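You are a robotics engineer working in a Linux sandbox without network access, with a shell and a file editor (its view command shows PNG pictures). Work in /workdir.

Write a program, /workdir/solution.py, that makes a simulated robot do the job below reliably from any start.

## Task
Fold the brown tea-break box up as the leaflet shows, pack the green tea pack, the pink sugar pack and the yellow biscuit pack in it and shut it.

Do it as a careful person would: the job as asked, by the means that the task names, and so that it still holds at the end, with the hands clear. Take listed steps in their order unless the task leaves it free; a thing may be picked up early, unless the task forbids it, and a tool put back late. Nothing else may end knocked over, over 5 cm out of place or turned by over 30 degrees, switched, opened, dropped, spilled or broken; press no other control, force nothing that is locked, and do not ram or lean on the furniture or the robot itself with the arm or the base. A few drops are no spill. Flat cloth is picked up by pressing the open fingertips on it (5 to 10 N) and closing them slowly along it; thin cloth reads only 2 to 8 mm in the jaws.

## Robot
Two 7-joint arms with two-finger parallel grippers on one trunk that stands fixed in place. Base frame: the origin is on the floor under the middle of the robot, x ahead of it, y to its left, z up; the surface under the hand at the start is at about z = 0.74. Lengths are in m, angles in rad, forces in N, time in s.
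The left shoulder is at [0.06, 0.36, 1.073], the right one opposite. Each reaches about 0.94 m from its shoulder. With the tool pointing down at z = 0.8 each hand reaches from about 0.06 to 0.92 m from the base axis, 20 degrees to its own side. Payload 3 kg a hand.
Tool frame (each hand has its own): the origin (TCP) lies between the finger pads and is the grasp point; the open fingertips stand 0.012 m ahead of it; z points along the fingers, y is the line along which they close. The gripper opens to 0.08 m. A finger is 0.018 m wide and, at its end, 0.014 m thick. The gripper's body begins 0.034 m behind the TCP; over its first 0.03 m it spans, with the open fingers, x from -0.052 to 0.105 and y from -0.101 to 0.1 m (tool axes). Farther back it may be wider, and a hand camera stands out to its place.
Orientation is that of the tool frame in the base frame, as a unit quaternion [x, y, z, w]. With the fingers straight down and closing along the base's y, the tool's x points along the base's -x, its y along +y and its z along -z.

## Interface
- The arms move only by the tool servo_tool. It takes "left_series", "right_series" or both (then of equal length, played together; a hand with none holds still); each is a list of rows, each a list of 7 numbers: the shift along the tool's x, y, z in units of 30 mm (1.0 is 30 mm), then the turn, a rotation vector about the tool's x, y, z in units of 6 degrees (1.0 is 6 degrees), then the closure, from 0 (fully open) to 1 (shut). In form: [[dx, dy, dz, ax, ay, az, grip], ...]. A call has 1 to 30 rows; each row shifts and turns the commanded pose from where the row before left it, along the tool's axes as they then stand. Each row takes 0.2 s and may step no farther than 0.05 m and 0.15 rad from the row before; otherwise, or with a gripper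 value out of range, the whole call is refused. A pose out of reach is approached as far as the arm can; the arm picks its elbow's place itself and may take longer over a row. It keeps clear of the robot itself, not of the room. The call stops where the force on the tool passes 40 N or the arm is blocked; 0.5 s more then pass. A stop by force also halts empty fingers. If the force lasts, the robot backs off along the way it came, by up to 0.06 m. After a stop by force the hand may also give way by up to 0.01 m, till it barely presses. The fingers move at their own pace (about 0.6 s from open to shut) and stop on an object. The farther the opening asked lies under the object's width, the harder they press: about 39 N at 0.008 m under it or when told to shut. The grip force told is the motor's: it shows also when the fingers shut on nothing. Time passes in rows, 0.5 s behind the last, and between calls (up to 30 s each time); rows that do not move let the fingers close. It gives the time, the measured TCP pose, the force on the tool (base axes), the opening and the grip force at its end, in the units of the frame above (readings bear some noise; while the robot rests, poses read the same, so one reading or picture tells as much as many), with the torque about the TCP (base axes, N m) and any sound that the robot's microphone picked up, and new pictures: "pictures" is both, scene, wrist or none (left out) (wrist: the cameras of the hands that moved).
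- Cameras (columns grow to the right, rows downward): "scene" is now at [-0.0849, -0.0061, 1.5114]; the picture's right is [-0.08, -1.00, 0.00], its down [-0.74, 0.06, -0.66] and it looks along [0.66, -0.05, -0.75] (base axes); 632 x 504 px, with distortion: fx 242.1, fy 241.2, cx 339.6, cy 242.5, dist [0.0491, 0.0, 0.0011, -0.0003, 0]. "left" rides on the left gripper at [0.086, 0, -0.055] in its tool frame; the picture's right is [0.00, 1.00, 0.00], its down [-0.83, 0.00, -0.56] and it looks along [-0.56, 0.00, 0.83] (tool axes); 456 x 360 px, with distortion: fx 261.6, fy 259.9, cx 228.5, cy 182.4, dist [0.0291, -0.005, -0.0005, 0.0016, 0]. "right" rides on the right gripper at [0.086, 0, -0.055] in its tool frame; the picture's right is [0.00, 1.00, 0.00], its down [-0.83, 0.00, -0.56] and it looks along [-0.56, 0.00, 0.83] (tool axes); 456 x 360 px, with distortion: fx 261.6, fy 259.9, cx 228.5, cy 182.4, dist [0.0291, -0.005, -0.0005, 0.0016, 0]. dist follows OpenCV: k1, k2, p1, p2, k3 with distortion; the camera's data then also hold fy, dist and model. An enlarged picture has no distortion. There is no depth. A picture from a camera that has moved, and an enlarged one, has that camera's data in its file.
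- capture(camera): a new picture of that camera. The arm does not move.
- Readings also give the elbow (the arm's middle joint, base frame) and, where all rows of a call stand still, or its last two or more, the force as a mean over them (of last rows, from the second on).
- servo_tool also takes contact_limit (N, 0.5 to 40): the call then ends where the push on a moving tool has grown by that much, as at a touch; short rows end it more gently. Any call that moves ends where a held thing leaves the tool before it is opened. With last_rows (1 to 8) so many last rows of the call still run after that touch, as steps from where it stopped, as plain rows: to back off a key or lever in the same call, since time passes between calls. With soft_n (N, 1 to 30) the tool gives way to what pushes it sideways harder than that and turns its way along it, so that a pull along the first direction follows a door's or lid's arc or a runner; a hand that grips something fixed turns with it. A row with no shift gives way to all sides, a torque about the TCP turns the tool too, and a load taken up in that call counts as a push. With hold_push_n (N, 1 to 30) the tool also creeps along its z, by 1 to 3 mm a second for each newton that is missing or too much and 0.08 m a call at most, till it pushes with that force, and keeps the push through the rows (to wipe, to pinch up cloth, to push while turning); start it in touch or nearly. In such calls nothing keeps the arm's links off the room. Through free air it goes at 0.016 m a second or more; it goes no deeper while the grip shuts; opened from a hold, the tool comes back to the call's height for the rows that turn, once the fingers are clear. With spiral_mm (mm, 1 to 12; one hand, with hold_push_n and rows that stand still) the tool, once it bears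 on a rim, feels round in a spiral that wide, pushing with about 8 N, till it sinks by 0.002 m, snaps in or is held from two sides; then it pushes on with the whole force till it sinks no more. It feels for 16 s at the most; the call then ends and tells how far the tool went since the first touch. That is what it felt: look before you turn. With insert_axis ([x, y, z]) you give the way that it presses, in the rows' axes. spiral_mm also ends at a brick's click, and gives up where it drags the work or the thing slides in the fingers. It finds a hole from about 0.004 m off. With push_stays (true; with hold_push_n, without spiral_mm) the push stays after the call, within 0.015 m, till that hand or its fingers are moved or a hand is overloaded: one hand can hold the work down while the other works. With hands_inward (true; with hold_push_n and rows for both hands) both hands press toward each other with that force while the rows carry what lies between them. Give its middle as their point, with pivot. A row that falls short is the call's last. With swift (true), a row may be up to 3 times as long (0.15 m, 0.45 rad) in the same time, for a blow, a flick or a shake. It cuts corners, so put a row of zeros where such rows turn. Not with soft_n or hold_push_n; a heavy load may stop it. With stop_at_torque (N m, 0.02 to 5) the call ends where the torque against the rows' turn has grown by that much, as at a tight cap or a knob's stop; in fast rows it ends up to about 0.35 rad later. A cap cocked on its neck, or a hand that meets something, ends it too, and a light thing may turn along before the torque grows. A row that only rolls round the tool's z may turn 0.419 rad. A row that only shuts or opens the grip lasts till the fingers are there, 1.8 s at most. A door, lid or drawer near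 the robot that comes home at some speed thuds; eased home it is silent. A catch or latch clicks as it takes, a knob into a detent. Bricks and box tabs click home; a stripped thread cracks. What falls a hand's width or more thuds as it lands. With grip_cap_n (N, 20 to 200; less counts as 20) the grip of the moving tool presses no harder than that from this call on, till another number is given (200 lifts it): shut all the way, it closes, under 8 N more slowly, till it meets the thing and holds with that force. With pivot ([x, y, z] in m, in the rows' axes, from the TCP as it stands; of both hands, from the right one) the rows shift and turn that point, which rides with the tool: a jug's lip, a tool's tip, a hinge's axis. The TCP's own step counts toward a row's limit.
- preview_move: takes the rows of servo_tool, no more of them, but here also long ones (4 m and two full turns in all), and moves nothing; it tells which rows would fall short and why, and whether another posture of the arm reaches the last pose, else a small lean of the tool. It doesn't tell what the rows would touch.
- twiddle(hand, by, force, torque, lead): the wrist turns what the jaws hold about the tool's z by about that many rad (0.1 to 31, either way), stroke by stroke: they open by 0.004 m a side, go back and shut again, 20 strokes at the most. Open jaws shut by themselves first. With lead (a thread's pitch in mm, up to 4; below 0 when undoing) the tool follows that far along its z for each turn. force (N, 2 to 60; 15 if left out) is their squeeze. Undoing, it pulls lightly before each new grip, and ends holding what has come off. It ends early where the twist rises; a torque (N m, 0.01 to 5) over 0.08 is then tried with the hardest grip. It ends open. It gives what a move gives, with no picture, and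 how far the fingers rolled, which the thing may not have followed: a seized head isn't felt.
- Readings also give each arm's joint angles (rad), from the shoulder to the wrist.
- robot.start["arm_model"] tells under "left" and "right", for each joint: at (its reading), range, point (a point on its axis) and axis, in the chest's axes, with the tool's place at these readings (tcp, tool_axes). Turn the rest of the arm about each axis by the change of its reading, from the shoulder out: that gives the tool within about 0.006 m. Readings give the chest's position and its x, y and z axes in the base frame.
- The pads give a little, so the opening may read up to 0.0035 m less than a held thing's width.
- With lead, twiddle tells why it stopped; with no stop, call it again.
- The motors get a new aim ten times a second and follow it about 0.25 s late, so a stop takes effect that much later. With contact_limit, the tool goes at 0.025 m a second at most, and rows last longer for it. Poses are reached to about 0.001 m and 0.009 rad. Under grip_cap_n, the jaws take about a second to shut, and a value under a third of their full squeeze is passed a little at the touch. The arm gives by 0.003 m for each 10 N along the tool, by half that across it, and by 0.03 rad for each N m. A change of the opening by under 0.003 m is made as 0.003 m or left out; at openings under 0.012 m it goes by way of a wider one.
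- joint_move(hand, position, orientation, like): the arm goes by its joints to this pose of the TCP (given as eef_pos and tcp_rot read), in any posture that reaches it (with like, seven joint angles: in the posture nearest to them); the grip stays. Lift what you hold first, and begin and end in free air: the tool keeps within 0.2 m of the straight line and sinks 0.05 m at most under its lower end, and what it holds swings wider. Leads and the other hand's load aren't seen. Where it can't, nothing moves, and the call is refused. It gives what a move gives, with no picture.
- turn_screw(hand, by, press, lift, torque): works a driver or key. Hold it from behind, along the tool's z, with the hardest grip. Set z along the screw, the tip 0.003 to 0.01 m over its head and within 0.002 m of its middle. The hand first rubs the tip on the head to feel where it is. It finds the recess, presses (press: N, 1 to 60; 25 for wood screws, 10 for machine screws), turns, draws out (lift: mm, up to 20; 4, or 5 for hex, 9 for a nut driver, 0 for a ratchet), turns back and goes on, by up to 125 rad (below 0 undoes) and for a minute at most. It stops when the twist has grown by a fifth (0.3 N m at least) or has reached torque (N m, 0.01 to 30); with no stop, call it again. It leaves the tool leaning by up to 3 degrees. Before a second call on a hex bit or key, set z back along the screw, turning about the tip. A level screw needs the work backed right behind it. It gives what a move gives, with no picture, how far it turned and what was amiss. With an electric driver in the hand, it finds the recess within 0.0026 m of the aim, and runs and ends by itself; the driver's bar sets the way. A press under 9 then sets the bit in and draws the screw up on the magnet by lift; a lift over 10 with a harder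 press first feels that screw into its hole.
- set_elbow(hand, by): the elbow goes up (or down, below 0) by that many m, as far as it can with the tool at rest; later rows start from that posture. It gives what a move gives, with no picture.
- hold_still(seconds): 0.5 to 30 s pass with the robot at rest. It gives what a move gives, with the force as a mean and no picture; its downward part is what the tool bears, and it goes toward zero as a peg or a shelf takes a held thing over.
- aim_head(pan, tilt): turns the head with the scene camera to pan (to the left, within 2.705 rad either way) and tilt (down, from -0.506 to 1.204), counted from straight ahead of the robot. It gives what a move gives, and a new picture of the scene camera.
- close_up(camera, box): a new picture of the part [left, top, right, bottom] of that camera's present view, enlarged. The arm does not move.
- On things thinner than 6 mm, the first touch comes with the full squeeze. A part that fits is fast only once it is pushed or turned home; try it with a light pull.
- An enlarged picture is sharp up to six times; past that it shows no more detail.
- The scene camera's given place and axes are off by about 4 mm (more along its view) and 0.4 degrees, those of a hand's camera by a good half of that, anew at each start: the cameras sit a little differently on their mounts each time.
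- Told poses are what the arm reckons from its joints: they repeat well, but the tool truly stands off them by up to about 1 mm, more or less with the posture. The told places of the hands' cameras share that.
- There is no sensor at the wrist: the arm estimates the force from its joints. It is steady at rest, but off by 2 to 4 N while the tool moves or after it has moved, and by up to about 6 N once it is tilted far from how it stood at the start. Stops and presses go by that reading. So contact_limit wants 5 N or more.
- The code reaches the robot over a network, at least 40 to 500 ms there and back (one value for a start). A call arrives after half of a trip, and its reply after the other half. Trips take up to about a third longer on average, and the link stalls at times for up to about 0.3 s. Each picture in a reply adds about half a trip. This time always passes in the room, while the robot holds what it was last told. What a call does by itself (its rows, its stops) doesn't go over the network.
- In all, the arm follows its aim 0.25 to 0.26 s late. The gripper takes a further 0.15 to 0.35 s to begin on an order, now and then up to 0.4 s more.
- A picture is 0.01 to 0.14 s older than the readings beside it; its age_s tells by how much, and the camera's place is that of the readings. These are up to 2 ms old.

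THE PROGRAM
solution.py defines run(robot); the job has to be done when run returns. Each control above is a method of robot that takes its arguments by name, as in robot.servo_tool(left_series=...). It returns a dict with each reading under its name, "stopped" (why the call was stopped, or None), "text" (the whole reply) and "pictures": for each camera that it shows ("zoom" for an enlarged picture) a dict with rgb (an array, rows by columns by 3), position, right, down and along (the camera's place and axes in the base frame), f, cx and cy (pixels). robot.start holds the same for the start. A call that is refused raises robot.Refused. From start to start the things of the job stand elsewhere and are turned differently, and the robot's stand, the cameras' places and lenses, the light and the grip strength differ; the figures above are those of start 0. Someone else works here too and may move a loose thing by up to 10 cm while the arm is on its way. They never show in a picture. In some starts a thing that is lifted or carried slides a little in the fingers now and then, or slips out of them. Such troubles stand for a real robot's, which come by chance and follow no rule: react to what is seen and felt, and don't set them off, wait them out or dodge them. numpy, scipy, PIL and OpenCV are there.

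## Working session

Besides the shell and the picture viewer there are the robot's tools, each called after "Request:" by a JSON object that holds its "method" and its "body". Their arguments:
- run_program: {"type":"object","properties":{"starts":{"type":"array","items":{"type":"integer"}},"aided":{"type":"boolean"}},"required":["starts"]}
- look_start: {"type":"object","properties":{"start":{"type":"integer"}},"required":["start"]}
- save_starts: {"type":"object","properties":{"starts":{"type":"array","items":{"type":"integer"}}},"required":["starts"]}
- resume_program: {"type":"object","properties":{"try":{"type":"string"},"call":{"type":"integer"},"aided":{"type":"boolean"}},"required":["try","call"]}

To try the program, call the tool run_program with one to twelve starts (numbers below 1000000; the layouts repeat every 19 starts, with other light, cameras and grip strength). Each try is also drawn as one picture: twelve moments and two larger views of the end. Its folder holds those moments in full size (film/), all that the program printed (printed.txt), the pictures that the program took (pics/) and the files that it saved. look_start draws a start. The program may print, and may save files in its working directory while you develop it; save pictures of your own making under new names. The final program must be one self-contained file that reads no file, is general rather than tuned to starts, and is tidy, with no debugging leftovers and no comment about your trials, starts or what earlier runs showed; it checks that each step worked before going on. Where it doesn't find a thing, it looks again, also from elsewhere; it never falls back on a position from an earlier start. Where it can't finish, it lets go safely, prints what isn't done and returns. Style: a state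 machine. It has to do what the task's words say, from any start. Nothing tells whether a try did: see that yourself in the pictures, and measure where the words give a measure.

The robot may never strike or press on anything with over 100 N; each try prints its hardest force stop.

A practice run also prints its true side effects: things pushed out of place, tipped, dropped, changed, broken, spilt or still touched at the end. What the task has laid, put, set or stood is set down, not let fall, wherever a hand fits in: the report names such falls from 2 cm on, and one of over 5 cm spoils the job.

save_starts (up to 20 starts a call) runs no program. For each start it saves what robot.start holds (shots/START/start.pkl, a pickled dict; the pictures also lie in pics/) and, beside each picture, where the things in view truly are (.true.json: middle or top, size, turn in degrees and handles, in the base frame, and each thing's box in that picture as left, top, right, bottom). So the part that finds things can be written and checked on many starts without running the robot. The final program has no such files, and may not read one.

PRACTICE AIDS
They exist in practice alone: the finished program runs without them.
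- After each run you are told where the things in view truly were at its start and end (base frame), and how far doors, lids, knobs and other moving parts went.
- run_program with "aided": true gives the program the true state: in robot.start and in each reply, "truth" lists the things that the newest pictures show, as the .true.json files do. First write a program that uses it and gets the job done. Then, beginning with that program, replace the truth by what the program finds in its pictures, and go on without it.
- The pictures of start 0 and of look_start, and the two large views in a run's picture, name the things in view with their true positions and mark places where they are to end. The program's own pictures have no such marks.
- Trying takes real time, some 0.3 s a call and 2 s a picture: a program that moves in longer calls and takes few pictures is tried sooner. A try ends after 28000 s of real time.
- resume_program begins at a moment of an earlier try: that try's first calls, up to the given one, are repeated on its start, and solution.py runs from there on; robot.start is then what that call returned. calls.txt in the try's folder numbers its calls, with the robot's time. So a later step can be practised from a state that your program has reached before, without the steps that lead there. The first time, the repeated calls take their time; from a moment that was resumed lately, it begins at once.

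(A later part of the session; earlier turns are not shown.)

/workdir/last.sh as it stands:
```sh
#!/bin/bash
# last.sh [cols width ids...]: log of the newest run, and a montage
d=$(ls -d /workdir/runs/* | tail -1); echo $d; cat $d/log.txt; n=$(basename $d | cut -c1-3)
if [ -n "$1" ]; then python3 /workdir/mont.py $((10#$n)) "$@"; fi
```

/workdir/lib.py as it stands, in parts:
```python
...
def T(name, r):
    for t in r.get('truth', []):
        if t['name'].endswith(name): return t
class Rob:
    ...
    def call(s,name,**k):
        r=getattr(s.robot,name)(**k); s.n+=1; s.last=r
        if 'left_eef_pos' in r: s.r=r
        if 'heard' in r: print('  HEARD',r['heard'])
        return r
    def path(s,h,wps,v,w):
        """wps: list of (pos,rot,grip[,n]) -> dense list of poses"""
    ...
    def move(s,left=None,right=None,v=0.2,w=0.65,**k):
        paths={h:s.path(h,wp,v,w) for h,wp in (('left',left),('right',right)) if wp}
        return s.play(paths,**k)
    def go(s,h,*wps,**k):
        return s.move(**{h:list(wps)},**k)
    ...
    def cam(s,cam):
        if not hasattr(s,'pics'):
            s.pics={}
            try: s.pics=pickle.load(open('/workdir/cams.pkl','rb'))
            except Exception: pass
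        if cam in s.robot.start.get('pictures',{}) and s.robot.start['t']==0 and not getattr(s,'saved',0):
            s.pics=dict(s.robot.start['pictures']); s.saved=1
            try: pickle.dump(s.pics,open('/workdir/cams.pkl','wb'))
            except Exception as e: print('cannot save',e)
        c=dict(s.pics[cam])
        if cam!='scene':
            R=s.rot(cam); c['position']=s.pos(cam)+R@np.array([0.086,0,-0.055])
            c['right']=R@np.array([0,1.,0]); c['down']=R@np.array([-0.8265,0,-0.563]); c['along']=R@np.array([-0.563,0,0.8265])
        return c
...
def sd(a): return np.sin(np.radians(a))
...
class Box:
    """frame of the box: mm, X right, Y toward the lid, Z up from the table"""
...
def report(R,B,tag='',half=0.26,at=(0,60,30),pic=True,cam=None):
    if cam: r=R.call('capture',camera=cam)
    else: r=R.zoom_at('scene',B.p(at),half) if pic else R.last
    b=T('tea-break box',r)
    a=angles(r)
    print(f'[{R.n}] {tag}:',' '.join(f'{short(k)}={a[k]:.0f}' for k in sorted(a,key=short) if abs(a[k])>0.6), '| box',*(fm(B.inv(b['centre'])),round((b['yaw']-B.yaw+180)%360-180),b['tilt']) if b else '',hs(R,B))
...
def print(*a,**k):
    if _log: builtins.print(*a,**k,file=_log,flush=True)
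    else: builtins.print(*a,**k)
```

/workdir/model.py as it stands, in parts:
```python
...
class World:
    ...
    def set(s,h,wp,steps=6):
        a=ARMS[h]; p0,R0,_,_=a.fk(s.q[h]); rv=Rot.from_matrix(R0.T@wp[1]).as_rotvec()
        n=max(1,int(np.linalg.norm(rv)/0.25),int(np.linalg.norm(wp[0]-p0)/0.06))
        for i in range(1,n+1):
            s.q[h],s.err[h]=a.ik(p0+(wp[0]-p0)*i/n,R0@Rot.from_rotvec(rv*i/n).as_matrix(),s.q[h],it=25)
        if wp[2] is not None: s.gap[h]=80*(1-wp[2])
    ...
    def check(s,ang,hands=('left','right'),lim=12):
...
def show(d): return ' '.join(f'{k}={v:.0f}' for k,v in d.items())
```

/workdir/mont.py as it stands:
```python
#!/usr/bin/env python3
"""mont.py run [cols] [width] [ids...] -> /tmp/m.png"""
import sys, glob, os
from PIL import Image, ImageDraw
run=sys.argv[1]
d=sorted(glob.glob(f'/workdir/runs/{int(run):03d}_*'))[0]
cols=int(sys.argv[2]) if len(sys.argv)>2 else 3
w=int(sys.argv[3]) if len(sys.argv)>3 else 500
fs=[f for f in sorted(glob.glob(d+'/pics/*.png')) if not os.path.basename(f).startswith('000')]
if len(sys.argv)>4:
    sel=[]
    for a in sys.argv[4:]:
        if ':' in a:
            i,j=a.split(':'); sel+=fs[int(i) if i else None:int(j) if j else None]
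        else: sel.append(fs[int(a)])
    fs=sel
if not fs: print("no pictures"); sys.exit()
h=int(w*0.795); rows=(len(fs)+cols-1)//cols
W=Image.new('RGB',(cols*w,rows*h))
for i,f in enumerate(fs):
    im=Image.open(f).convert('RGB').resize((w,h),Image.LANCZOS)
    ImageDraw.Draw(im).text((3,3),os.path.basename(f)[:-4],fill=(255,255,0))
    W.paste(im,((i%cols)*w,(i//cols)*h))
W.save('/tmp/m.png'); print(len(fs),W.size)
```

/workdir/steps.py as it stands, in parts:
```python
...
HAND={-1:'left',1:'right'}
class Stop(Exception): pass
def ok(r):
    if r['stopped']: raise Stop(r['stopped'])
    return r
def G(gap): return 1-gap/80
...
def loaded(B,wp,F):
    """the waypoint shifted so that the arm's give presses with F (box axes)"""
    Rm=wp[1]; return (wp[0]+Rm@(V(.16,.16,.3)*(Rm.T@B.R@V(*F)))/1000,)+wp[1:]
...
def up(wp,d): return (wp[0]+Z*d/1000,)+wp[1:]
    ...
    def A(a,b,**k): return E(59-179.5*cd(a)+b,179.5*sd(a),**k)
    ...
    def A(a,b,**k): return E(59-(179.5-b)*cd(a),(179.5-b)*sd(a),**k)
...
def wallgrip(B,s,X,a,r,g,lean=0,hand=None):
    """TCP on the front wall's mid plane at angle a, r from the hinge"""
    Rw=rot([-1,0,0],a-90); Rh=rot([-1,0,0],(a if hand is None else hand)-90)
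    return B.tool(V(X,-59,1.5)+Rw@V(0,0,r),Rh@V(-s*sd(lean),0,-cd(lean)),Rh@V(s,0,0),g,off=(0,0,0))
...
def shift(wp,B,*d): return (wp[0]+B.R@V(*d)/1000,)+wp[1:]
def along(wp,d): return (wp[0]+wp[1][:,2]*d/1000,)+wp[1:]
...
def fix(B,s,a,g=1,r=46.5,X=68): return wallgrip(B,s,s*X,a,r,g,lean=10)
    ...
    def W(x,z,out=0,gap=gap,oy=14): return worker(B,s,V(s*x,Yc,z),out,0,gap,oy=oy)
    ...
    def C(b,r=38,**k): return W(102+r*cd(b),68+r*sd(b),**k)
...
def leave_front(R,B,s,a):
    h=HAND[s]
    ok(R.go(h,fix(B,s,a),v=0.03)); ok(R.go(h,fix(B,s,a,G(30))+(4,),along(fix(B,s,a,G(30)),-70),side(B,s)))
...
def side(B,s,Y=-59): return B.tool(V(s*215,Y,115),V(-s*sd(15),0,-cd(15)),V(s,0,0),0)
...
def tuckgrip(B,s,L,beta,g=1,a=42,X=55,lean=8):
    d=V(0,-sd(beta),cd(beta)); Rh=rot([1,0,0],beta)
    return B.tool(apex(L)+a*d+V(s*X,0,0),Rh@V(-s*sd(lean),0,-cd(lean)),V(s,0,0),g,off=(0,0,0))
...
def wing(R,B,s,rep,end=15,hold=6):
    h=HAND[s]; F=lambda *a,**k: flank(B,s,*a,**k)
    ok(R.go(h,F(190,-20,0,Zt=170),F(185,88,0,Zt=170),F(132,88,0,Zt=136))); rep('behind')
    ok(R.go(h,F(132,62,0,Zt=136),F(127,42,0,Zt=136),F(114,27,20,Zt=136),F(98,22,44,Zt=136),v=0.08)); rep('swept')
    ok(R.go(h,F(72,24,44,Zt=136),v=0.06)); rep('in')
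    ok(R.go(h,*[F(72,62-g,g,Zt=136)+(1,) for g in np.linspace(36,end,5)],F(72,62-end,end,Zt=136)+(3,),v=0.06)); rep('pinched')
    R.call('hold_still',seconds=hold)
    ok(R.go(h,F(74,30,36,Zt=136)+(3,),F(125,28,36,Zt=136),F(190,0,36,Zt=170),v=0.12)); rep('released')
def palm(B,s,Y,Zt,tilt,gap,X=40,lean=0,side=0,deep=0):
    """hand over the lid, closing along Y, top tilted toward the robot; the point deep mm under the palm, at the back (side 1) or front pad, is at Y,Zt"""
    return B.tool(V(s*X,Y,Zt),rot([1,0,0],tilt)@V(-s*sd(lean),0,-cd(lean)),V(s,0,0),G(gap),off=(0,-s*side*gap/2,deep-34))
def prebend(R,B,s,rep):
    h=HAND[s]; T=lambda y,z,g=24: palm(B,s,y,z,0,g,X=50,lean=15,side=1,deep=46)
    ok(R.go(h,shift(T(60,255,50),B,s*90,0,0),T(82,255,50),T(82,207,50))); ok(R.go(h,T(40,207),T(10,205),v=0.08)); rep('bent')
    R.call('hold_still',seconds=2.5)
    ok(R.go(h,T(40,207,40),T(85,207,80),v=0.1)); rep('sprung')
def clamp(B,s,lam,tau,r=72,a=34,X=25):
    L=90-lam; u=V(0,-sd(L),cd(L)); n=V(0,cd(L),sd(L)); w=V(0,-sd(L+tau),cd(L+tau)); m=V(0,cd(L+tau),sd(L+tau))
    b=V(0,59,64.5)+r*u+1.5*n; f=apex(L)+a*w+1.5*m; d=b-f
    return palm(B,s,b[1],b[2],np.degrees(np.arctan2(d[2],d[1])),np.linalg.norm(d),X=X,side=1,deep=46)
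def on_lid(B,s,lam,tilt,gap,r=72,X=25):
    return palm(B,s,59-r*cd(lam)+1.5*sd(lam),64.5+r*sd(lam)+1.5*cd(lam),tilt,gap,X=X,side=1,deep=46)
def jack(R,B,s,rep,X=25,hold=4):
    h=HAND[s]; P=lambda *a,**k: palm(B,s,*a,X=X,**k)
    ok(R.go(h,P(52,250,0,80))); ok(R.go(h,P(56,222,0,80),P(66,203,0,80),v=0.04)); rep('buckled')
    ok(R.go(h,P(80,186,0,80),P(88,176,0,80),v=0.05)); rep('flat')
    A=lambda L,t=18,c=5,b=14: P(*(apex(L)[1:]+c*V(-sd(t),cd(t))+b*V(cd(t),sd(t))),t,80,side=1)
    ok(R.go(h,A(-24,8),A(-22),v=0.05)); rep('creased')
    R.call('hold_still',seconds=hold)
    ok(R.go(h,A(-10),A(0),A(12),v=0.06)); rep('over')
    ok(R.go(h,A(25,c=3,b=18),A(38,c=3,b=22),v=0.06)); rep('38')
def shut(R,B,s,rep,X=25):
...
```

View /tmp/m.png

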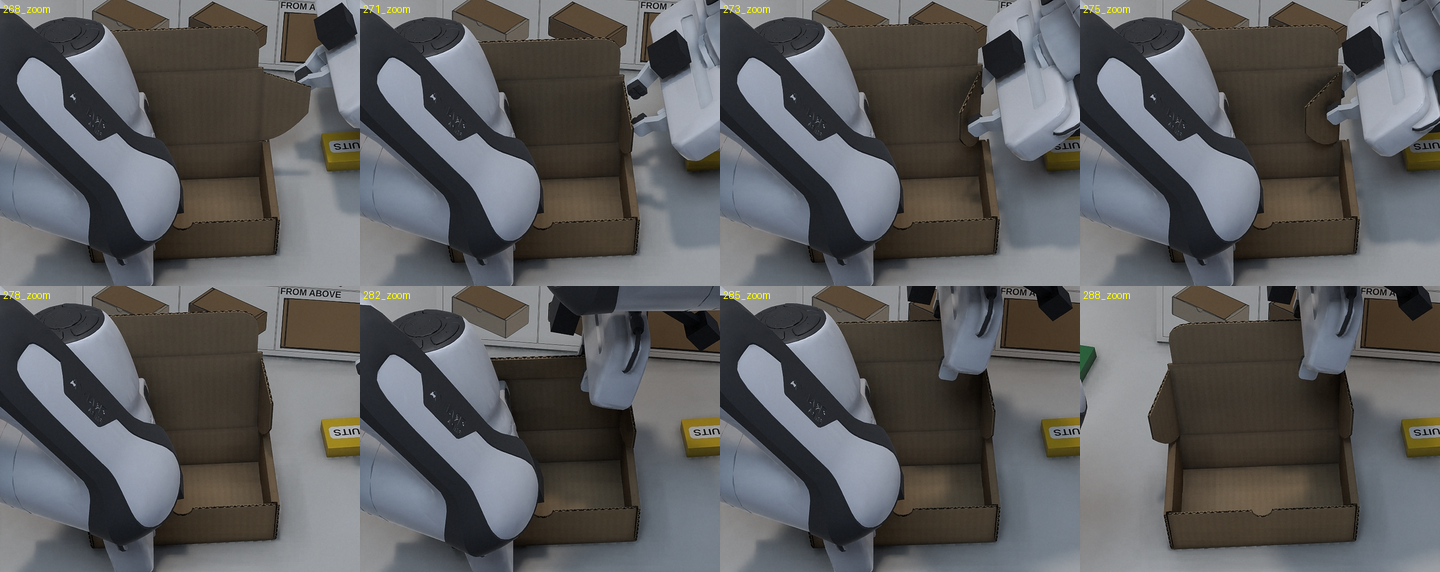

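```bash
cd /workdir
python3 - <<'E'
s=open('steps.py').read()
a=s.index('def prebend('); b=s.index('def clamp(')
s=s[:a]+'''def prebend(R,B,s,rep):
    h=HAND[s]; T=lambda L,b,g=1: tuckgrip(B,s,L,b,g,a=40,X=45,lean=10)
    ok(R.go(h,shift(up(T(0,0,G(40)),45),B,s*130,0,0),up(T(0,0,G(40)),45))); ok(R.go(h,T(0,0,G(40)),v=0.1)); ok(R.go(h,T(0,0)+(6,))); rep('gripped')
    ok(R.go(h,T(-6,10),T(-13,21),T(-20,32),v=0.08,w=0.4)); rep('bent')
    R.call('hold_still',seconds=3)
    ok(R.go(h,T(-10,28),T(0,24),T(5,26),v=0.08,w=0.4))
    ok(R.go(h,T(5,26,G(30))+(3,),along(T(5,26,G(30)),-45),shift(along(T(5,26,G(30)),-45),B,s*130,0,0),side(B,s))); rep('sprung')
def hold(R,B,s,X=30,lean=3):
    h=HAND[s]; f=lambda g: wallgrip(B,s,s*X,90,46.5,g,lean=lean); o=along(f(G(40)),-40)
    ok(R.go(h,side(B,s,-115),shift(o,B,0,-56,0),o)); ok(R.go(h,f(G(40)),v=0.08)); ok(R.go(h,f(1)+(6,))); ok(R.go(h,loaded(B,f(1),(0,0,-22)),v=0.015))
def unhold(R,B,s,X=30,lean=3):
    h=HAND[s]; f=lambda g: wallgrip(B,s,s*X,90,46.5,g,lean=lean); o=along(f(G(30)),-40)
    ok(R.go(h,f(1),v=0.03)); ok(R.go(h,f(G(30))+(4,),o,shift(o,B,0,-56,0),side(B,s,-115)))
'''+s[b:]
open('steps.py','w').write(s)
E
cat > solution.py <<'E'
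import sys; sys.path.insert(0,'/workdir')
from steps import *
def run(robot):
    R=Rob(robot); R.cam('scene')
    B=Box(.53,0,-90)
    R.cmd['right']=loaded(B,fix(B,1,90),(0,0,-22))[:2]
    def rep(tag): report(R,B,tag,half=0.2,at=(0,30,100))
    def quiet(tag): pass
    try:
        prebend(R,B,-1,rep)
        leave_front(R,B,1,90)
        hold(R,B,-1); rep('left holds')
        wing(R,B,1,quiet,end=20); rep('wing')
        unhold(R,B,-1); rep('left gone')
    except Stop: rep('stop')
E
```

```text
(no output)
```

Request:
{"method": "resume_program", "body": {"try": "055_start1", "call": 212, "aided": true}}

```text
start 1: the program ran to its end; ended at 357 s after 27 calls; force stops 0; side effects: none; picture: runs/059_start1/film.png
truly, at the start (base frame, m): brown tea-break box middle [0.456, 0.022, 0.741], turned -88.0 degrees; green tea pack middle [0.764, 0.262, 0.749], turned 165.0 degrees; brown tea-break box inside top [0.46, 0.022, 0.743], turned -88.0 degrees; pink sugar pack middle [0.527, -0.311, 0.748], turned -104.0 degrees; yellow biscuit pack middle [0.62, -0.225, 0.749], turned 92.0 degrees; brown tea-break box right lid wing middle [0.639, -0.088, 0.741], turned to 0.0 degrees (shut 90.0, open 0.0); brown tea-break box right inner wall middle [0.462, -0.182, 0.741], turned to 0.0 degrees (shut 90.0, open 0.0); brown tea-break box right back ear middle [0.549, -0.102, 0.741], turned to 0.0 degrees (shut 90.0, open 0.0); brown tea-break box left back ear middle [0.541, 0.15, 0.741], turned to 0.0 degrees (shut 90.0, open 0.0); brown tea-break box right wall top middle [0.461, -0.148, 0.741], turned to 0.0 degrees (shut 90.0, open 0.0); brown tea-break box left lid wing middle [0.633, 0.142, 0.741], turned to 0.0 degrees (shut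 90.0, open 0.0); brown tea-break box left outer wall middle [0.452, 0.157, 0.741], turned to -0.0 degrees (shut 90.0, open 0.0); brown tea-break box left wall top middle [0.451, 0.191, 0.741], turned to 0.0 degrees (shut 90.0, open 0.0); brown tea-break box back wall middle [0.547, 0.024, 0.741], turned to -0.0 degrees (shut 90.0, open 0.0); brown tea-break box right outer wall middle [0.46, -0.113, 0.741], turned to -0.0 degrees (shut 90.0, open 0.0); brown tea-break box left inner wall middle [0.45, 0.226, 0.741], turned to 0.0 degrees (shut 90.0, open 0.0)
truly, at the end (base frame, m): brown tea-break box middle [0.53, 0.0, 0.741], turned -90.0 degrees; green tea pack middle [0.764, 0.262, 0.749], turned 165.0 degrees; brown tea-break box inside top [0.534, 0.0, 0.743], turned -90.0 degrees; pink sugar pack middle [0.527, -0.311, 0.748], turned -104.0 degrees; yellow biscuit pack middle [0.62, -0.225, 0.749], turned 92.0 degrees; brown tea-break box right lid wing middle [0.566, -0.095, 0.863], turned to 82.2 degrees (shut 90.0, open 0.0); brown tea-break box right wall top middle [0.53, -0.1, 0.805], turned to 81.7 degrees (shut 90.0, open 0.0); brown tea-break box right outer wall middle [0.53, -0.104, 0.773], turned to 89.6 degrees (shut 90.0, open 0.0); brown tea-break box left front ear middle [0.497, 0.1, 0.772], turned to 89.5 degrees (shut 90.0, open 0.0); brown tea-break box right back ear middle [0.562, -0.1, 0.772], turned to 89.5 degrees (shut 90.0, open 0.0); brown tea-break box right inner wall middle [0.53, -0.097, 0.774], turned to 97.6 degrees (shut 90.0, open 0.0); brown tea-break box left wall top middle [0.529, 0.1, 0.805], turned to 81.1 degrees (shut 90.0, open 0.0); brown tea-break box right front ear middle [0.497, -0.101, 0.772], turned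 to 89.5 degrees (shut 90.0, open 0.0); brown tea-break box left outer wall middle [0.529, 0.103, 0.773], turned to 89.6 degrees (shut 90.0, open 0.0); brown tea-break box left inner wall middle [0.529, 0.096, 0.775], turned to 98.1 degrees (shut 90.0, open 0.0); brown tea-break box left lid wing middle [0.565, 0.095, 0.863], turned to 82.5 degrees (shut 90.0, open 0.0)
truly, parts that move: brown tea-break box right lid wing turns from 90 (shut) to 0 (open) degrees: 0 at the start, 0 to 140 on the way, 82.2 at the end; brown tea-break box right inner wall turns from 90 (shut) to 0 (open) degrees: 0 at the start, 0 to 97.6 on the way, 97.6 at the end; brown tea-break box right back ear turns from 90 (shut) to 0 (open) degrees: 0 at the start, 0 to 89.5 on the way, 89.5 at the end; brown tea-break box left back ear turns from 90 (shut) to 0 (open) degrees: 0 at the start, 0 to 89.5 on the way, 89.5 at the end; brown tea-break box right wall top turns from 90 (shut) to 0 (open) degrees: 0 at the start, 0 to 81.7 on the way, 81.7 at the end; brown tea-break box left lid wing turns from 90 (shut) to 0 (open) degrees: 0 at the start, 0 to 82.6 on the way, 82.5 at the end; brown tea-break box left outer wall turns from 90 (shut) to 0 (open) degrees: -0 at the start, -0 to 89.6 on the way, 89.6 at the end; brown tea-break box left wall top turns from 90 (shut) to 0 (open) degrees: 0 at the start, 0 to 81.1 on the way, 81.1 at the end
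```

```bash
cd /workdir; ./last.sh 3 360 1:; tail -1 $(ls -d runs/* | tail -1)/calls.txt | cut -c1-80
```

```text
/workdir/runs/059_start1
[4] gripped: B=90 F=90 lLw=82 lT=81 rBe=90 rFe=90 rI=98 rO=90 rT=82 | box (-1,1,2) 0 0 | l(-42.5,59.3,206.8) F(-0,-3,1) g2.9 | r(65.4,-58.3,33.3) F(-0,-1,7) g2.9 e-0.26
[6] bent: B=85 F=90 L=-11 Tuck=47 lLw=82 lT=81 rBe=90 rFe=90 rI=98 rO=90 rT=82 | box (-1,1,1) 0 0 | l(-42.7,82.4,198.2) F(-0,-6,7) g2.9 | r(65.4,-58.1,33.1) F(-0,-0,8) g2.9 e-0.26
[10] sprung: B=90 F=90 L=1 lLw=82 lO=90 lT=81 rBe=90 rFe=90 rI=98 rO=90 rT=82 | box (-1,0,2) 0 0 | l(-214.7,-59.5,115.4) F(1,-1,-1) g79.9 | r(65.8,-58.6,32.9) F(-1,-2,7) g2.9 e-0.26
[17] left holds: B=90 F=90 L=1 lBe=90 lI=98 lLw=82 lO=90 lT=81 rFe=90 rI=98 rT=82 | box (1,-0,1) 0 0 | l(-30.1,-59.0,35.4) F(-4,-5,16) g2.9 | r(215.3,-59.6,114.2) F(1,-1,0) g79.9 e-0.33
[24] wing: B=90 F=90 L=-1 lBe=90 lI=98 lLw=82 lO=90 lT=81 rFe=90 rI=98 rLw=82 | box (1,1,2) 0 0 | l(-29.3,-58.1,34.8) F(-4,-4,15) g2.9 | r(195.7,17.6,162.7) F(-1,1,-0) g36.4 e-0.35
[27] left gone: B=90 F=90 Tuck=21 lI=98 lLw=82 lO=90 lT=81 rBe=90 rFe=90 rI=98 rLw=82 rO=90 rT=82 | box (0,0,1) 0 0 | l(-215.2,-115.5,115.1) F(1,-2,-2) g79.9 | r(196.2,18.2,162.5) F(-0,-1,1) g36.4 e-0.35
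6 (1080, 572)
239 357.0 s close_up
```

View /tmp/m.png

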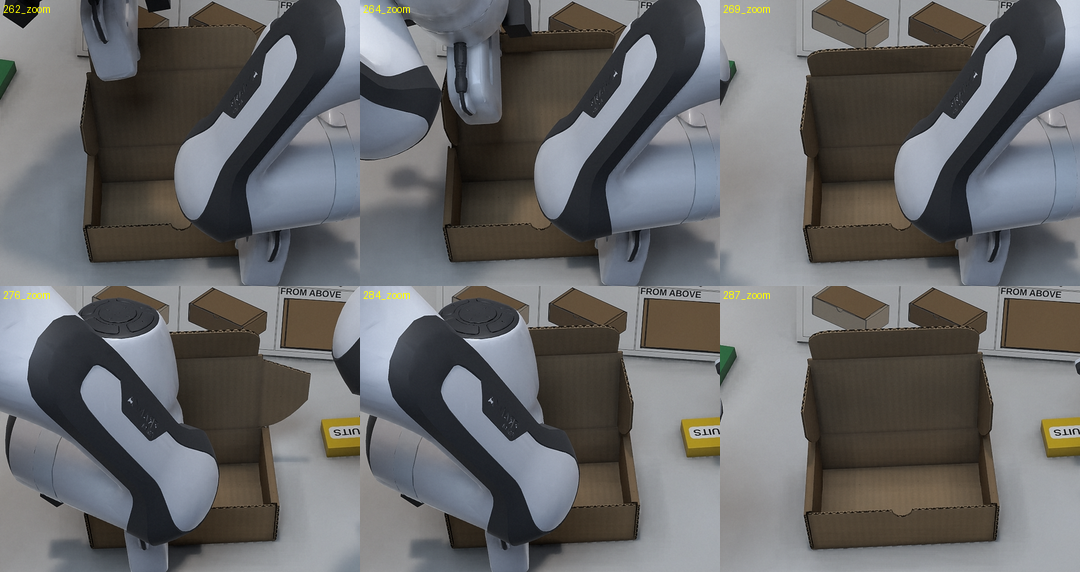

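```bash
cd /workdir
python3 - <<'E'
s=open('steps.py').read()
s=s.replace("ok(R.go(h,P(52,250,0,80)));","ok(R.go(h,shift(P(20,295,0,80),B,s*140,0,0),P(52,295,0,80),P(52,250,0,80)));")
s=s.replace("ok(R.go(h,A(-24,8),A(-22),v=0.05)); rep('creased')","ok(R.go(h,A(-23,6),v=0.05)); rep('creased')")
s=s.replace("ok(R.go(h,A(-10),A(0),A(12),v=0.06))","ok(R.go(h,A(-10,10),A(0,14),A(12),v=0.06))")
open('steps.py','w').write(s)
E
cat > solution.py <<'E'
import sys; sys.path.insert(0,'/workdir')
from steps import *
def run(robot):
    R=Rob(robot); R.cam('scene')
    B=Box(.53,0,-90)
    def rep(tag): report(R,B,tag,half=0.17,at=(0,10,90))
    try:
        R.move(left=[side(B,-1,-115)],right=[shift(side(B,1,-115),B,80,0,50)])
        jack(R,B,-1,rep); shut(R,B,-1,rep)
        R.call('hold_still',seconds=10); rep('later')
    except Stop: rep('stop')
E
```

```text
(no output)
```

Request:
{"method": "resume_program", "body": {"try": "059_start1", "call": 239, "aided": true}}

```text
start 1: the program ran to its end; ended at 403 s after 30 calls; force stops 0; side effects: none; picture: runs/060_start1/film.png
truly, at the start (base frame, m): brown tea-break box middle [0.456, 0.022, 0.741], turned -88.0 degrees; green tea pack middle [0.764, 0.262, 0.749], turned 165.0 degrees; brown tea-break box inside top [0.46, 0.022, 0.743], turned -88.0 degrees; pink sugar pack middle [0.527, -0.311, 0.748], turned -104.0 degrees; yellow biscuit pack middle [0.62, -0.225, 0.749], turned 92.0 degrees; brown tea-break box right lid wing middle [0.639, -0.088, 0.741], turned to 0.0 degrees (shut 90.0, open 0.0); brown tea-break box right inner wall middle [0.462, -0.182, 0.741], turned to 0.0 degrees (shut 90.0, open 0.0); brown tea-break box right back ear middle [0.549, -0.102,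 0.741], turned to 0.0 degrees (shut 90.0, open 0.0); brown tea-break box left back ear middle [0.541, 0.15, 0.741], turned to 0.0 degrees (shut 90.0, open 0.0); brown tea-break box right wall top middle [0.461, -0.148, 0.741], turned to 0.0 degrees (shut 90.0, open 0.0); brown tea-break box left lid wing middle [0.633, 0.142, 0.741], turned to 0.0 degrees (shut 90.0, open 0.0); brown tea-break box left outer wall middle [0.452, 0.157, 0.741], turned to -0.0 degrees (shut 90.0, open 0.0); brown tea-break box left wall top middle [0.451, 0.191, 0.741], turned to 0.0 degrees (shut 90.0, open 0.0); brown tea-break box back wall middle [0.547, 0.024, 0.741], turned to -0.0 degrees (shut 90.0, open 0.0); brown tea-break box right outer wall middle [0.46, -0.113, 0.741], turned to -0.0 degrees (shut 90.0, open 0.0); brown tea-break box left inner wall middle [0.45, 0.226, 0.741], turned to 0.0 degrees (shut 90.0, open 0.0)
truly, at the end (base frame, m): brown tea-break box middle [0.521, 0.07, 0.741], turned -92.0 degrees; green tea pack middle [0.764, 0.262, 0.749], turned 165.0 degrees; brown tea-break box inside top [0.525, 0.07, 0.743], turned -92.0 degrees; pink sugar pack middle [0.527, -0.311, 0.748], turned -104.0 degrees; yellow biscuit pack middle [0.62, -0.225, 0.749], turned 92.0 degrees; brown tea-break box left lid wing middle [0.52, 0.163, 0.816], turned to 88.3 degrees (shut 90.0, open 0.0); brown tea-break box left wall top middle [0.524, 0.17, 0.805], turned to 81.5 degrees (shut 90.0, open 0.0); brown tea-break box left outer wall middle [0.524, 0.174, 0.773], turned to 89.6 degrees (shut 90.0, open 0.0); brown tea-break box left inner wall middle [0.524, 0.167, 0.775], turned to 97.8 degrees (shut 90.0, open 0.0); brown tea-break box tuck flap middle [0.459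, 0.072, 0.882], turned to -4.6 degrees (shut 90.0, open 0.0); brown tea-break box lid middle [0.53, 0.07, 0.835], turned to 56.7 degrees (shut 90.0, open 0.0); brown tea-break box front wall middle [0.462, 0.072, 0.773], turned to 89.4 degrees (shut 90.0, open 0.0); brown tea-break box back wall middle [0.58, 0.069, 0.773], turned to 91.2 degrees (shut 90.0, open 0.0); brown tea-break box right lid wing middle [0.515, -0.022, 0.816], turned to 88.3 degrees (shut 90.0, open 0.0); brown tea-break box right wall top middle [0.519, -0.03, 0.805], turned to 81.7 degrees (shut 90.0, open 0.0); brown tea-break box right front ear middle [0.486, -0.029, 0.772], turned to 89.5 degrees (shut 90.0, open 0.0)
truly, parts that move: brown tea-break box right lid wing turns from 90 (shut) to 0 (open) degrees: 0 at the start, 0 to 89 on the way, 88.3 at the end; brown tea-break box right inner wall turns from 90 (shut) to 0 (open) degrees: 0 at the start, 0 to 97.6 on the way, 97.6 at the end; brown tea-break box right back ear turns from 90 (shut) to 0 (open) degrees: 0 at the start, 0 to 89.5 on the way, 89.5 at the end; brown tea-break box left back ear turns from 90 (shut) to 0 (open) degrees: 0 at the start, 0 to 89.5 on the way, 89.5 at the end; brown tea-break box right wall top turns from 90 (shut) to 0 (open) degrees: 0 at the start, 0 to 81.7 on the way, 81.7 at the end; brown tea-break box left lid wing turns from 90 (shut) to 0 (open) degrees: 0 at the start, 0 to 89 on the way, 88.3 at the end; brown tea-break box left outer wall turns from 90 (shut) to 0 (open) degrees: -0 at the start, -0 to 89.6 on the way, 89.6 at the end; brown tea-break box left wall top turns from 90 (shut) to 0 (open) degrees: 0 at the start, 0 to 81.5 on the way, 81.5 at the end
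```

```bash
cd /workdir; ./last.sh 4 360 1: | sed -E 's/ [lr](Be|Fe|I|O|T)=[0-9]+//g; s/\| r\(.*//'
```

```text
/workdir/runs/060_start1
[4] buckled: B=90 F=90 L=4 Tuck=70 lLw=82 rLw=82 | box (0,2,18) 0 16 | l(-24.3,67.0,160.1) F(0,-3,6) g79.9 
[6] flat: B=90 F=90 L=4 Tuck=100 lLw=82 rLw=82 | box (0,6,27) 0 26 | l(-24.1,88.7,131.8) F(-0,-1,3) g79.9 
[8] creased: B=90 F=90 L=4 Tuck=106 lLw=82 rLw=82 | box (0,5,24) 0 23 | l(-24.1,83.3,128.2) F(-0,-1,1) g79.9 
[11] over: B=91 F=90 L=8 Tuck=91 lLw=82 rLw=82 | box (0,12,1) 1 0 | l(-24.2,23.6,130.4) F(2,-1,1) g79.9 
[13] 38: B=91 F=90 L=24 Tuck=84 lLw=83 rLw=83 | box (-0,-4,1) 1 0 | l(-24.2,-12.9,114.7) F(-3,0,12) g79.9 
[15] 35: B=91 F=90 L=44 Tuck=61 lLw=88 rLw=88 | box (-0,-13,1) 1 0 | l(-24.0,-36.7,99.4) F(1,-3,3) g79.9 
[17] clamped: B=91 F=90 L=37 Tuck=73 lLw=87 rLw=87 | box (1,-14,6) 1 4 | l(-23.5,-18.3,111.8) F(-3,-6,18) g61.6 
  OFF left 13mm 3deg [1.26, 0.44, -0.66, 2.34, -0.99, 0.07, 0.13] 46] ["left joints allow a turn about the tool's z of"]
[19] in: B=90 F=90 L=54 Tuck=74 lLw=88 rLw=88 | box (1,-13,7) 2 5 | l(-22.7,-23.8,94.7) F(-4,-5,21) g60.8 
[21] let go: B=90 F=89 L=81 Tuck=-22 lLw=89 rLw=89 | box (-1,8,1) -1 0 | l(-27.2,-46.0,75.1) F(0,-4,2) g69.1 
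[23] 3: B=91 F=89 L=89 Tuck=-28 lLw=89 rLw=89 | box (-1,7,1) -1 0 | l(-26.7,-49.7,64.0) F(-3,-1,20) g69.1 
[25] -2: B=91 F=90 L=89 Tuck=-28 lLw=89 rLw=89 | box (-1,7,1) -1 0 | l(-26.9,-48.7,63.5) F(-7,-6,32) g68.4 
[28] clear: B=91 F=89 L=57 Tuck=-5 lLw=88 rLw=88 | box (-70,-9,1) -2 0 | l(-216.9,-58.7,106.1) F(1,-2,1) g79.9 
[30] later: B=91 F=89 L=57 Tuck=-5 lLw=88 rLw=88 | box (-70,-9,1) -2 0 | l(-216.5,-58.8,106.0) F(1,-2,1) g79.9 
13 (1440, 1144)
```

View /tmp/m.png

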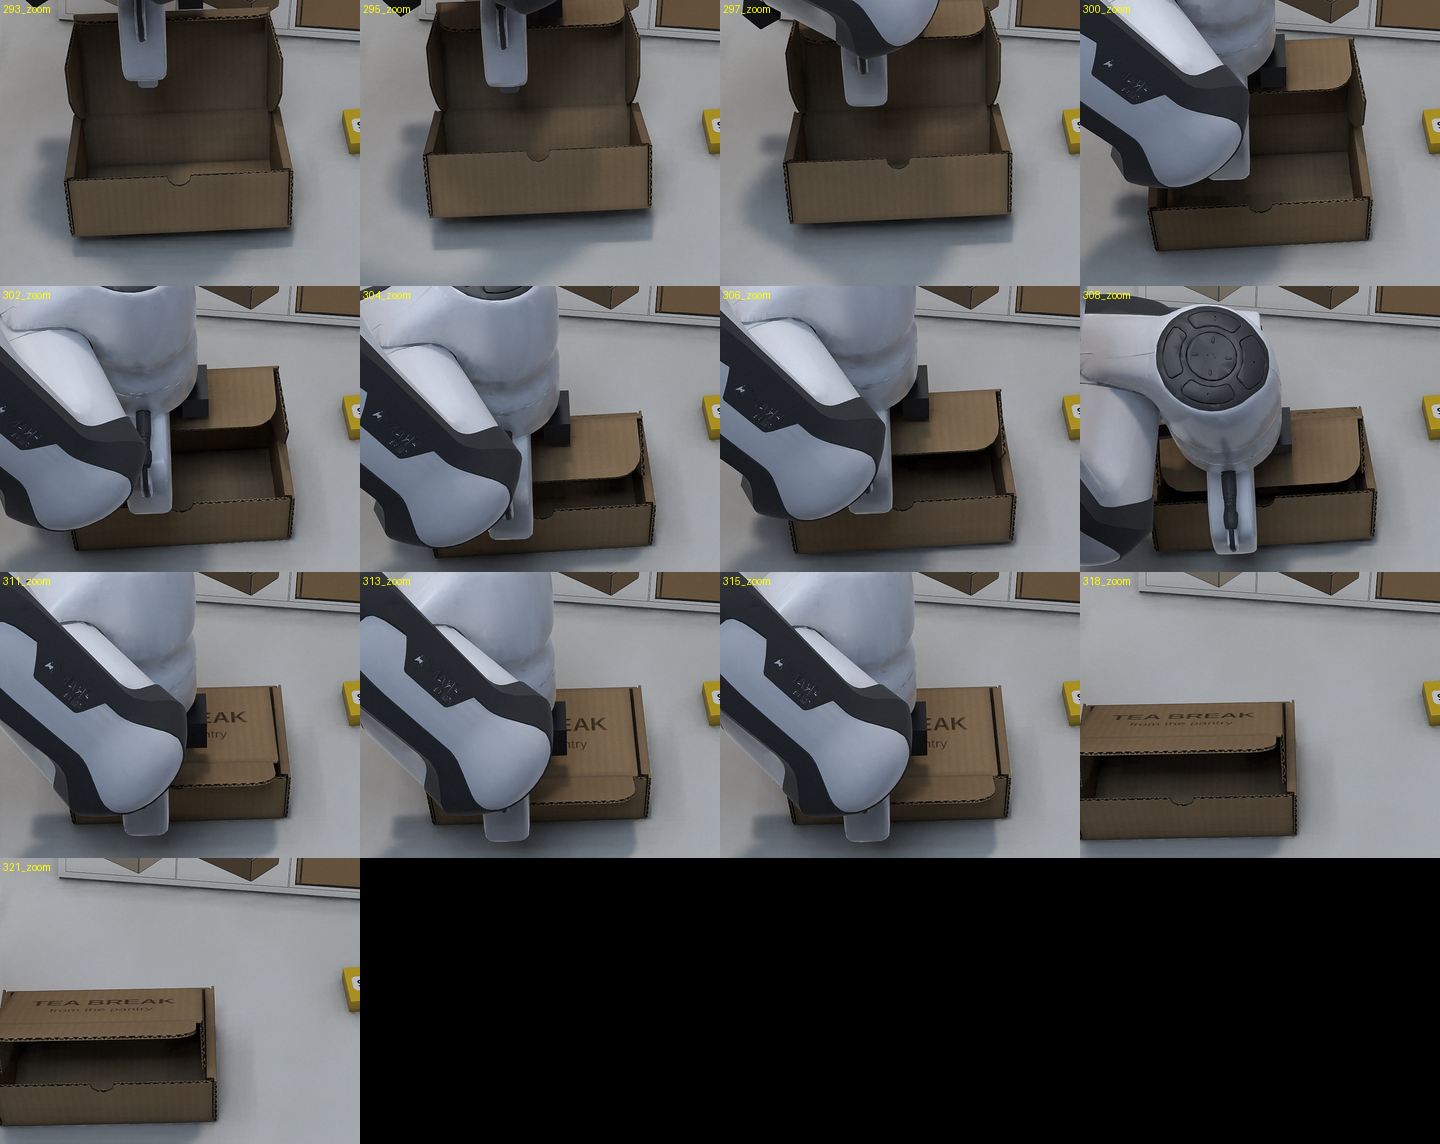

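```bash
cd /workdir
python3 - <<'E'
s=open('steps.py').read()
a=s.index('def jack(')
s=s[:a]+'''def jack(R,B,s,rep,X=45,lean=8,hold=4):
    h=HAND[s]; P=lambda *a,**k: palm(B,s,*a,X=X,lean=lean,**k)
    ok(R.go(h,shift(P(20,295,0,80),B,s*140,0,0),P(52,295,0,80),P(52,250,0,80))); ok(R.go(h,P(56,222,0,80),P(66,203,0,80),v=0.04))
    ok(R.go(h,P(80,186,0,80),P(90,175,0,80),v=0.05)); rep('flat')
    R.call('hold_still',seconds=hold)
    ok(R.go(h,P(66,186,0,80),P(30,196,0,80),P(10,208,0,80),P(14,212,0,80),P(22,265,0,80),v=0.08)); rep('sprung')
def vee(R,B,s,rep,X=25,tau=125):
    h=HAND[s]; F=lambda y,z,g,t=-38: palm(B,s,y,z,t,g,X=X,side=-1,deep=46)
    ok(R.go(h,F(24,222,62))); ok(R.go(h,F(24,198,60),F(22,182,54),v=0.04)); rep('on tuck')
    ok(R.go(h,F(24,168,48),clamp(B,s,88,tau,r=70,a=35,X=X)+(4,),v=0.03)); rep('vee')
def shut(R,B,s,rep,X=25,tau=125):
    h=HAND[s]; C=lambda lam,d=1: up(clamp(B,s,lam,tau,r=70,a=35,X=X),-d)
    ok(R.go(h,C(78),C(68),C(58),v=0.06,w=0.35)); rep('58')
    ok(R.go(h,C(48),C(38),v=0.06,w=0.35)); rep('38')
    ok(R.go(h,C(29),C(20),v=0.06,w=0.35)); rep('20')
    L=lambda *a: on_lid(B,s,*a,r=70,X=X)
    ok(R.go(h,*[L(19,t,g)+(1,) for t,g in ((26,44),(22,50),(18,56),(14,62),(10,70),(8,70),(8,70))])); rep('let go')
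    ok(R.go(h,L(10,6,70),L(3,4,70),v=0.03)); rep('3')
    ok(R.go(h,L(-2,4,70),v=0.01)); rep('-2')
    R.call('hold_still',seconds=5)
    ok(R.go(h,up(L(-2,4,70),90),up(side(B,s),50),v=0.15)); rep('clear')
'''
open('steps.py','w').write(s)
E
cat > solution.py <<'E'
import sys; sys.path.insert(0,'/workdir')
from steps import *
def run(robot):
    R=Rob(robot); R.cam('scene')
    B=Box(.53,0,-90)
    def rep(tag): report(R,B,tag,half=0.17,at=(0,10,110))
    try:
        hold(R,B,-1)
        jack(R,B,1,rep)
        unhold(R,B,-1); ok(R.go('left',shift(side(B,-1,-115),B,-80,0,50)))
        vee(R,B,1,rep); shut(R,B,1,rep)
        R.call('hold_still',seconds=10); rep('later')
    except Stop: rep('stop')
E
cat > t.py <<'E'
from model import *
from steps import *
np.set_printoptions(precision=2)
ER=dict(F=90,B=90,rO=90,rT=90,rI=90,lO=90,lT=90,lI=90,rFe=90,lFe=90,rBe=90,lBe=90,lLw=83,rLw=83)
s=1;B=Box(.53,0,-90); W=World(B); h=HAND[s]
W.set(HAND[-s],wallgrip(B,-s,-s*30,90,46.5,1,lean=3)); W.set(h,side(B,s))
def c(wp,L,t): W.set(h,wp); print(L,t,show(W.check(dict(ER,L=L,Tuck=t))),W.q[h][4:7].round(2))
P=lambda *a,**k: palm(B,s,*a,X=45,lean=8,**k)
c(P(52,250,0,80),0,21);c(P(90,175,0,80),-24,112); c(P(10,208,0,80),5,65)
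W.set('left',shift(side(B,-1,-115),B,-80,0,50))
F=lambda y,z,g,t=-38: palm(B,s,y,z,t,g,X=25,side=-1,deep=46)
c(F(24,222,62),3,62); c(F(24,198,60),3,62);c(F(22,182,54),2,86)
for lam in (88,58,20): c(clamp(B,s,lam,125,r=70,a=35),90-lam,125)
E
python3 t.py
```

```text
0 21 l.tip-F=-1 l.flare-F=6 AA=70 LR.arm-body=18 [ 0.09  0.77 -1.11]
-24 112 l.tip-F=-1 l.flare-F=6 r.body-L=2 r.body-Tuck=-0 AA=14 [ 0.05  0.67 -1.12]
5 65 l.body-L=8 l.tip-F=-1 l.flare-F=6 l.arm-Tuck=9 r.body-Tuck=6 r.tip-L=-1 r.tip-Tuck=-1 r.flare-L=8 r.flare-Tuck=8 AA=31 LR.arm-cw=9 [ 0.09  0.62 -1.08]
3 62 AA=257 l.j4=12 [ 0.15  1.73 -1.06]
3 62 AA=254 l.j4=12 [ 0.14  1.69 -1.07]
2 86 r.tip-Tuck=0 AA=250 l.j4=12 [ 0.14  1.65 -1.07]
2 125 r.body-L=11 r.body-Tuck=11 r.tip-L=-0 r.tip-Tuck=0 AA=248 l.j4=12 [ 0.13  1.6  -1.07]
32 125 r.body-L=11 r.body-Tuck=11 r.tip-L=-0 r.tip-Tuck=0 AA=172 l.j4=12 [-0.02  0.83 -0.96]
70 125 r.body-L=11 r.body-Tuck=11 r.tip-L=0 r.tip-Tuck=-0 AA=198 l.j4=12 [-1.2   0.07  0.31]
```

```bash
cd /workdir; python3 - <<'E'
s=open('steps.py').read()
s=s.replace("def jack(R,B,s,rep,X=45,lean=8,hold=4):\n    h=HAND[s]; P=lambda *a,**k: palm(B,s,*a,X=X,lean=lean,**k)","def jack(R,B,s,rep,X=72,lean=20,hold=4):\n    h=HAND[s]; P=lambda *a,**k: up(palm(B,s,*a,X=X,lean=lean,**k),19*sd(lean))")
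open('steps.py','w').write(s)
s=open('t.py').read()
s=s.replace("P=lambda *a,**k: palm(B,s,*a,X=45,lean=8,**k)","P=lambda *a,**k: up(palm(B,s,*a,X=72,lean=20,**k),6.5)")
s=s[:s.index("W.set('left',shift")]
open('t.py','w').write(s)
E
python3 t.py
```

```text
0 21 l.tip-F=-1 l.flare-F=6 AA=101 [ 0.41  0.68 -1.41]
-24 112 l.tip-F=-1 l.flare-F=6 r.body-L=4 r.body-Tuck=3 r.body-rLw=12 r.flare-Tuck=10 AA=53 [ 0.4   0.59 -1.46]
5 65 l.body-L=8 l.tip-F=-1 l.flare-F=6 l.arm-Tuck=9 r.tip-L=-1 r.tip-Tuck=-0 r.flare-L=10 r.flare-Tuck=10 AA=69 [ 0.48  0.54 -1.46]
```

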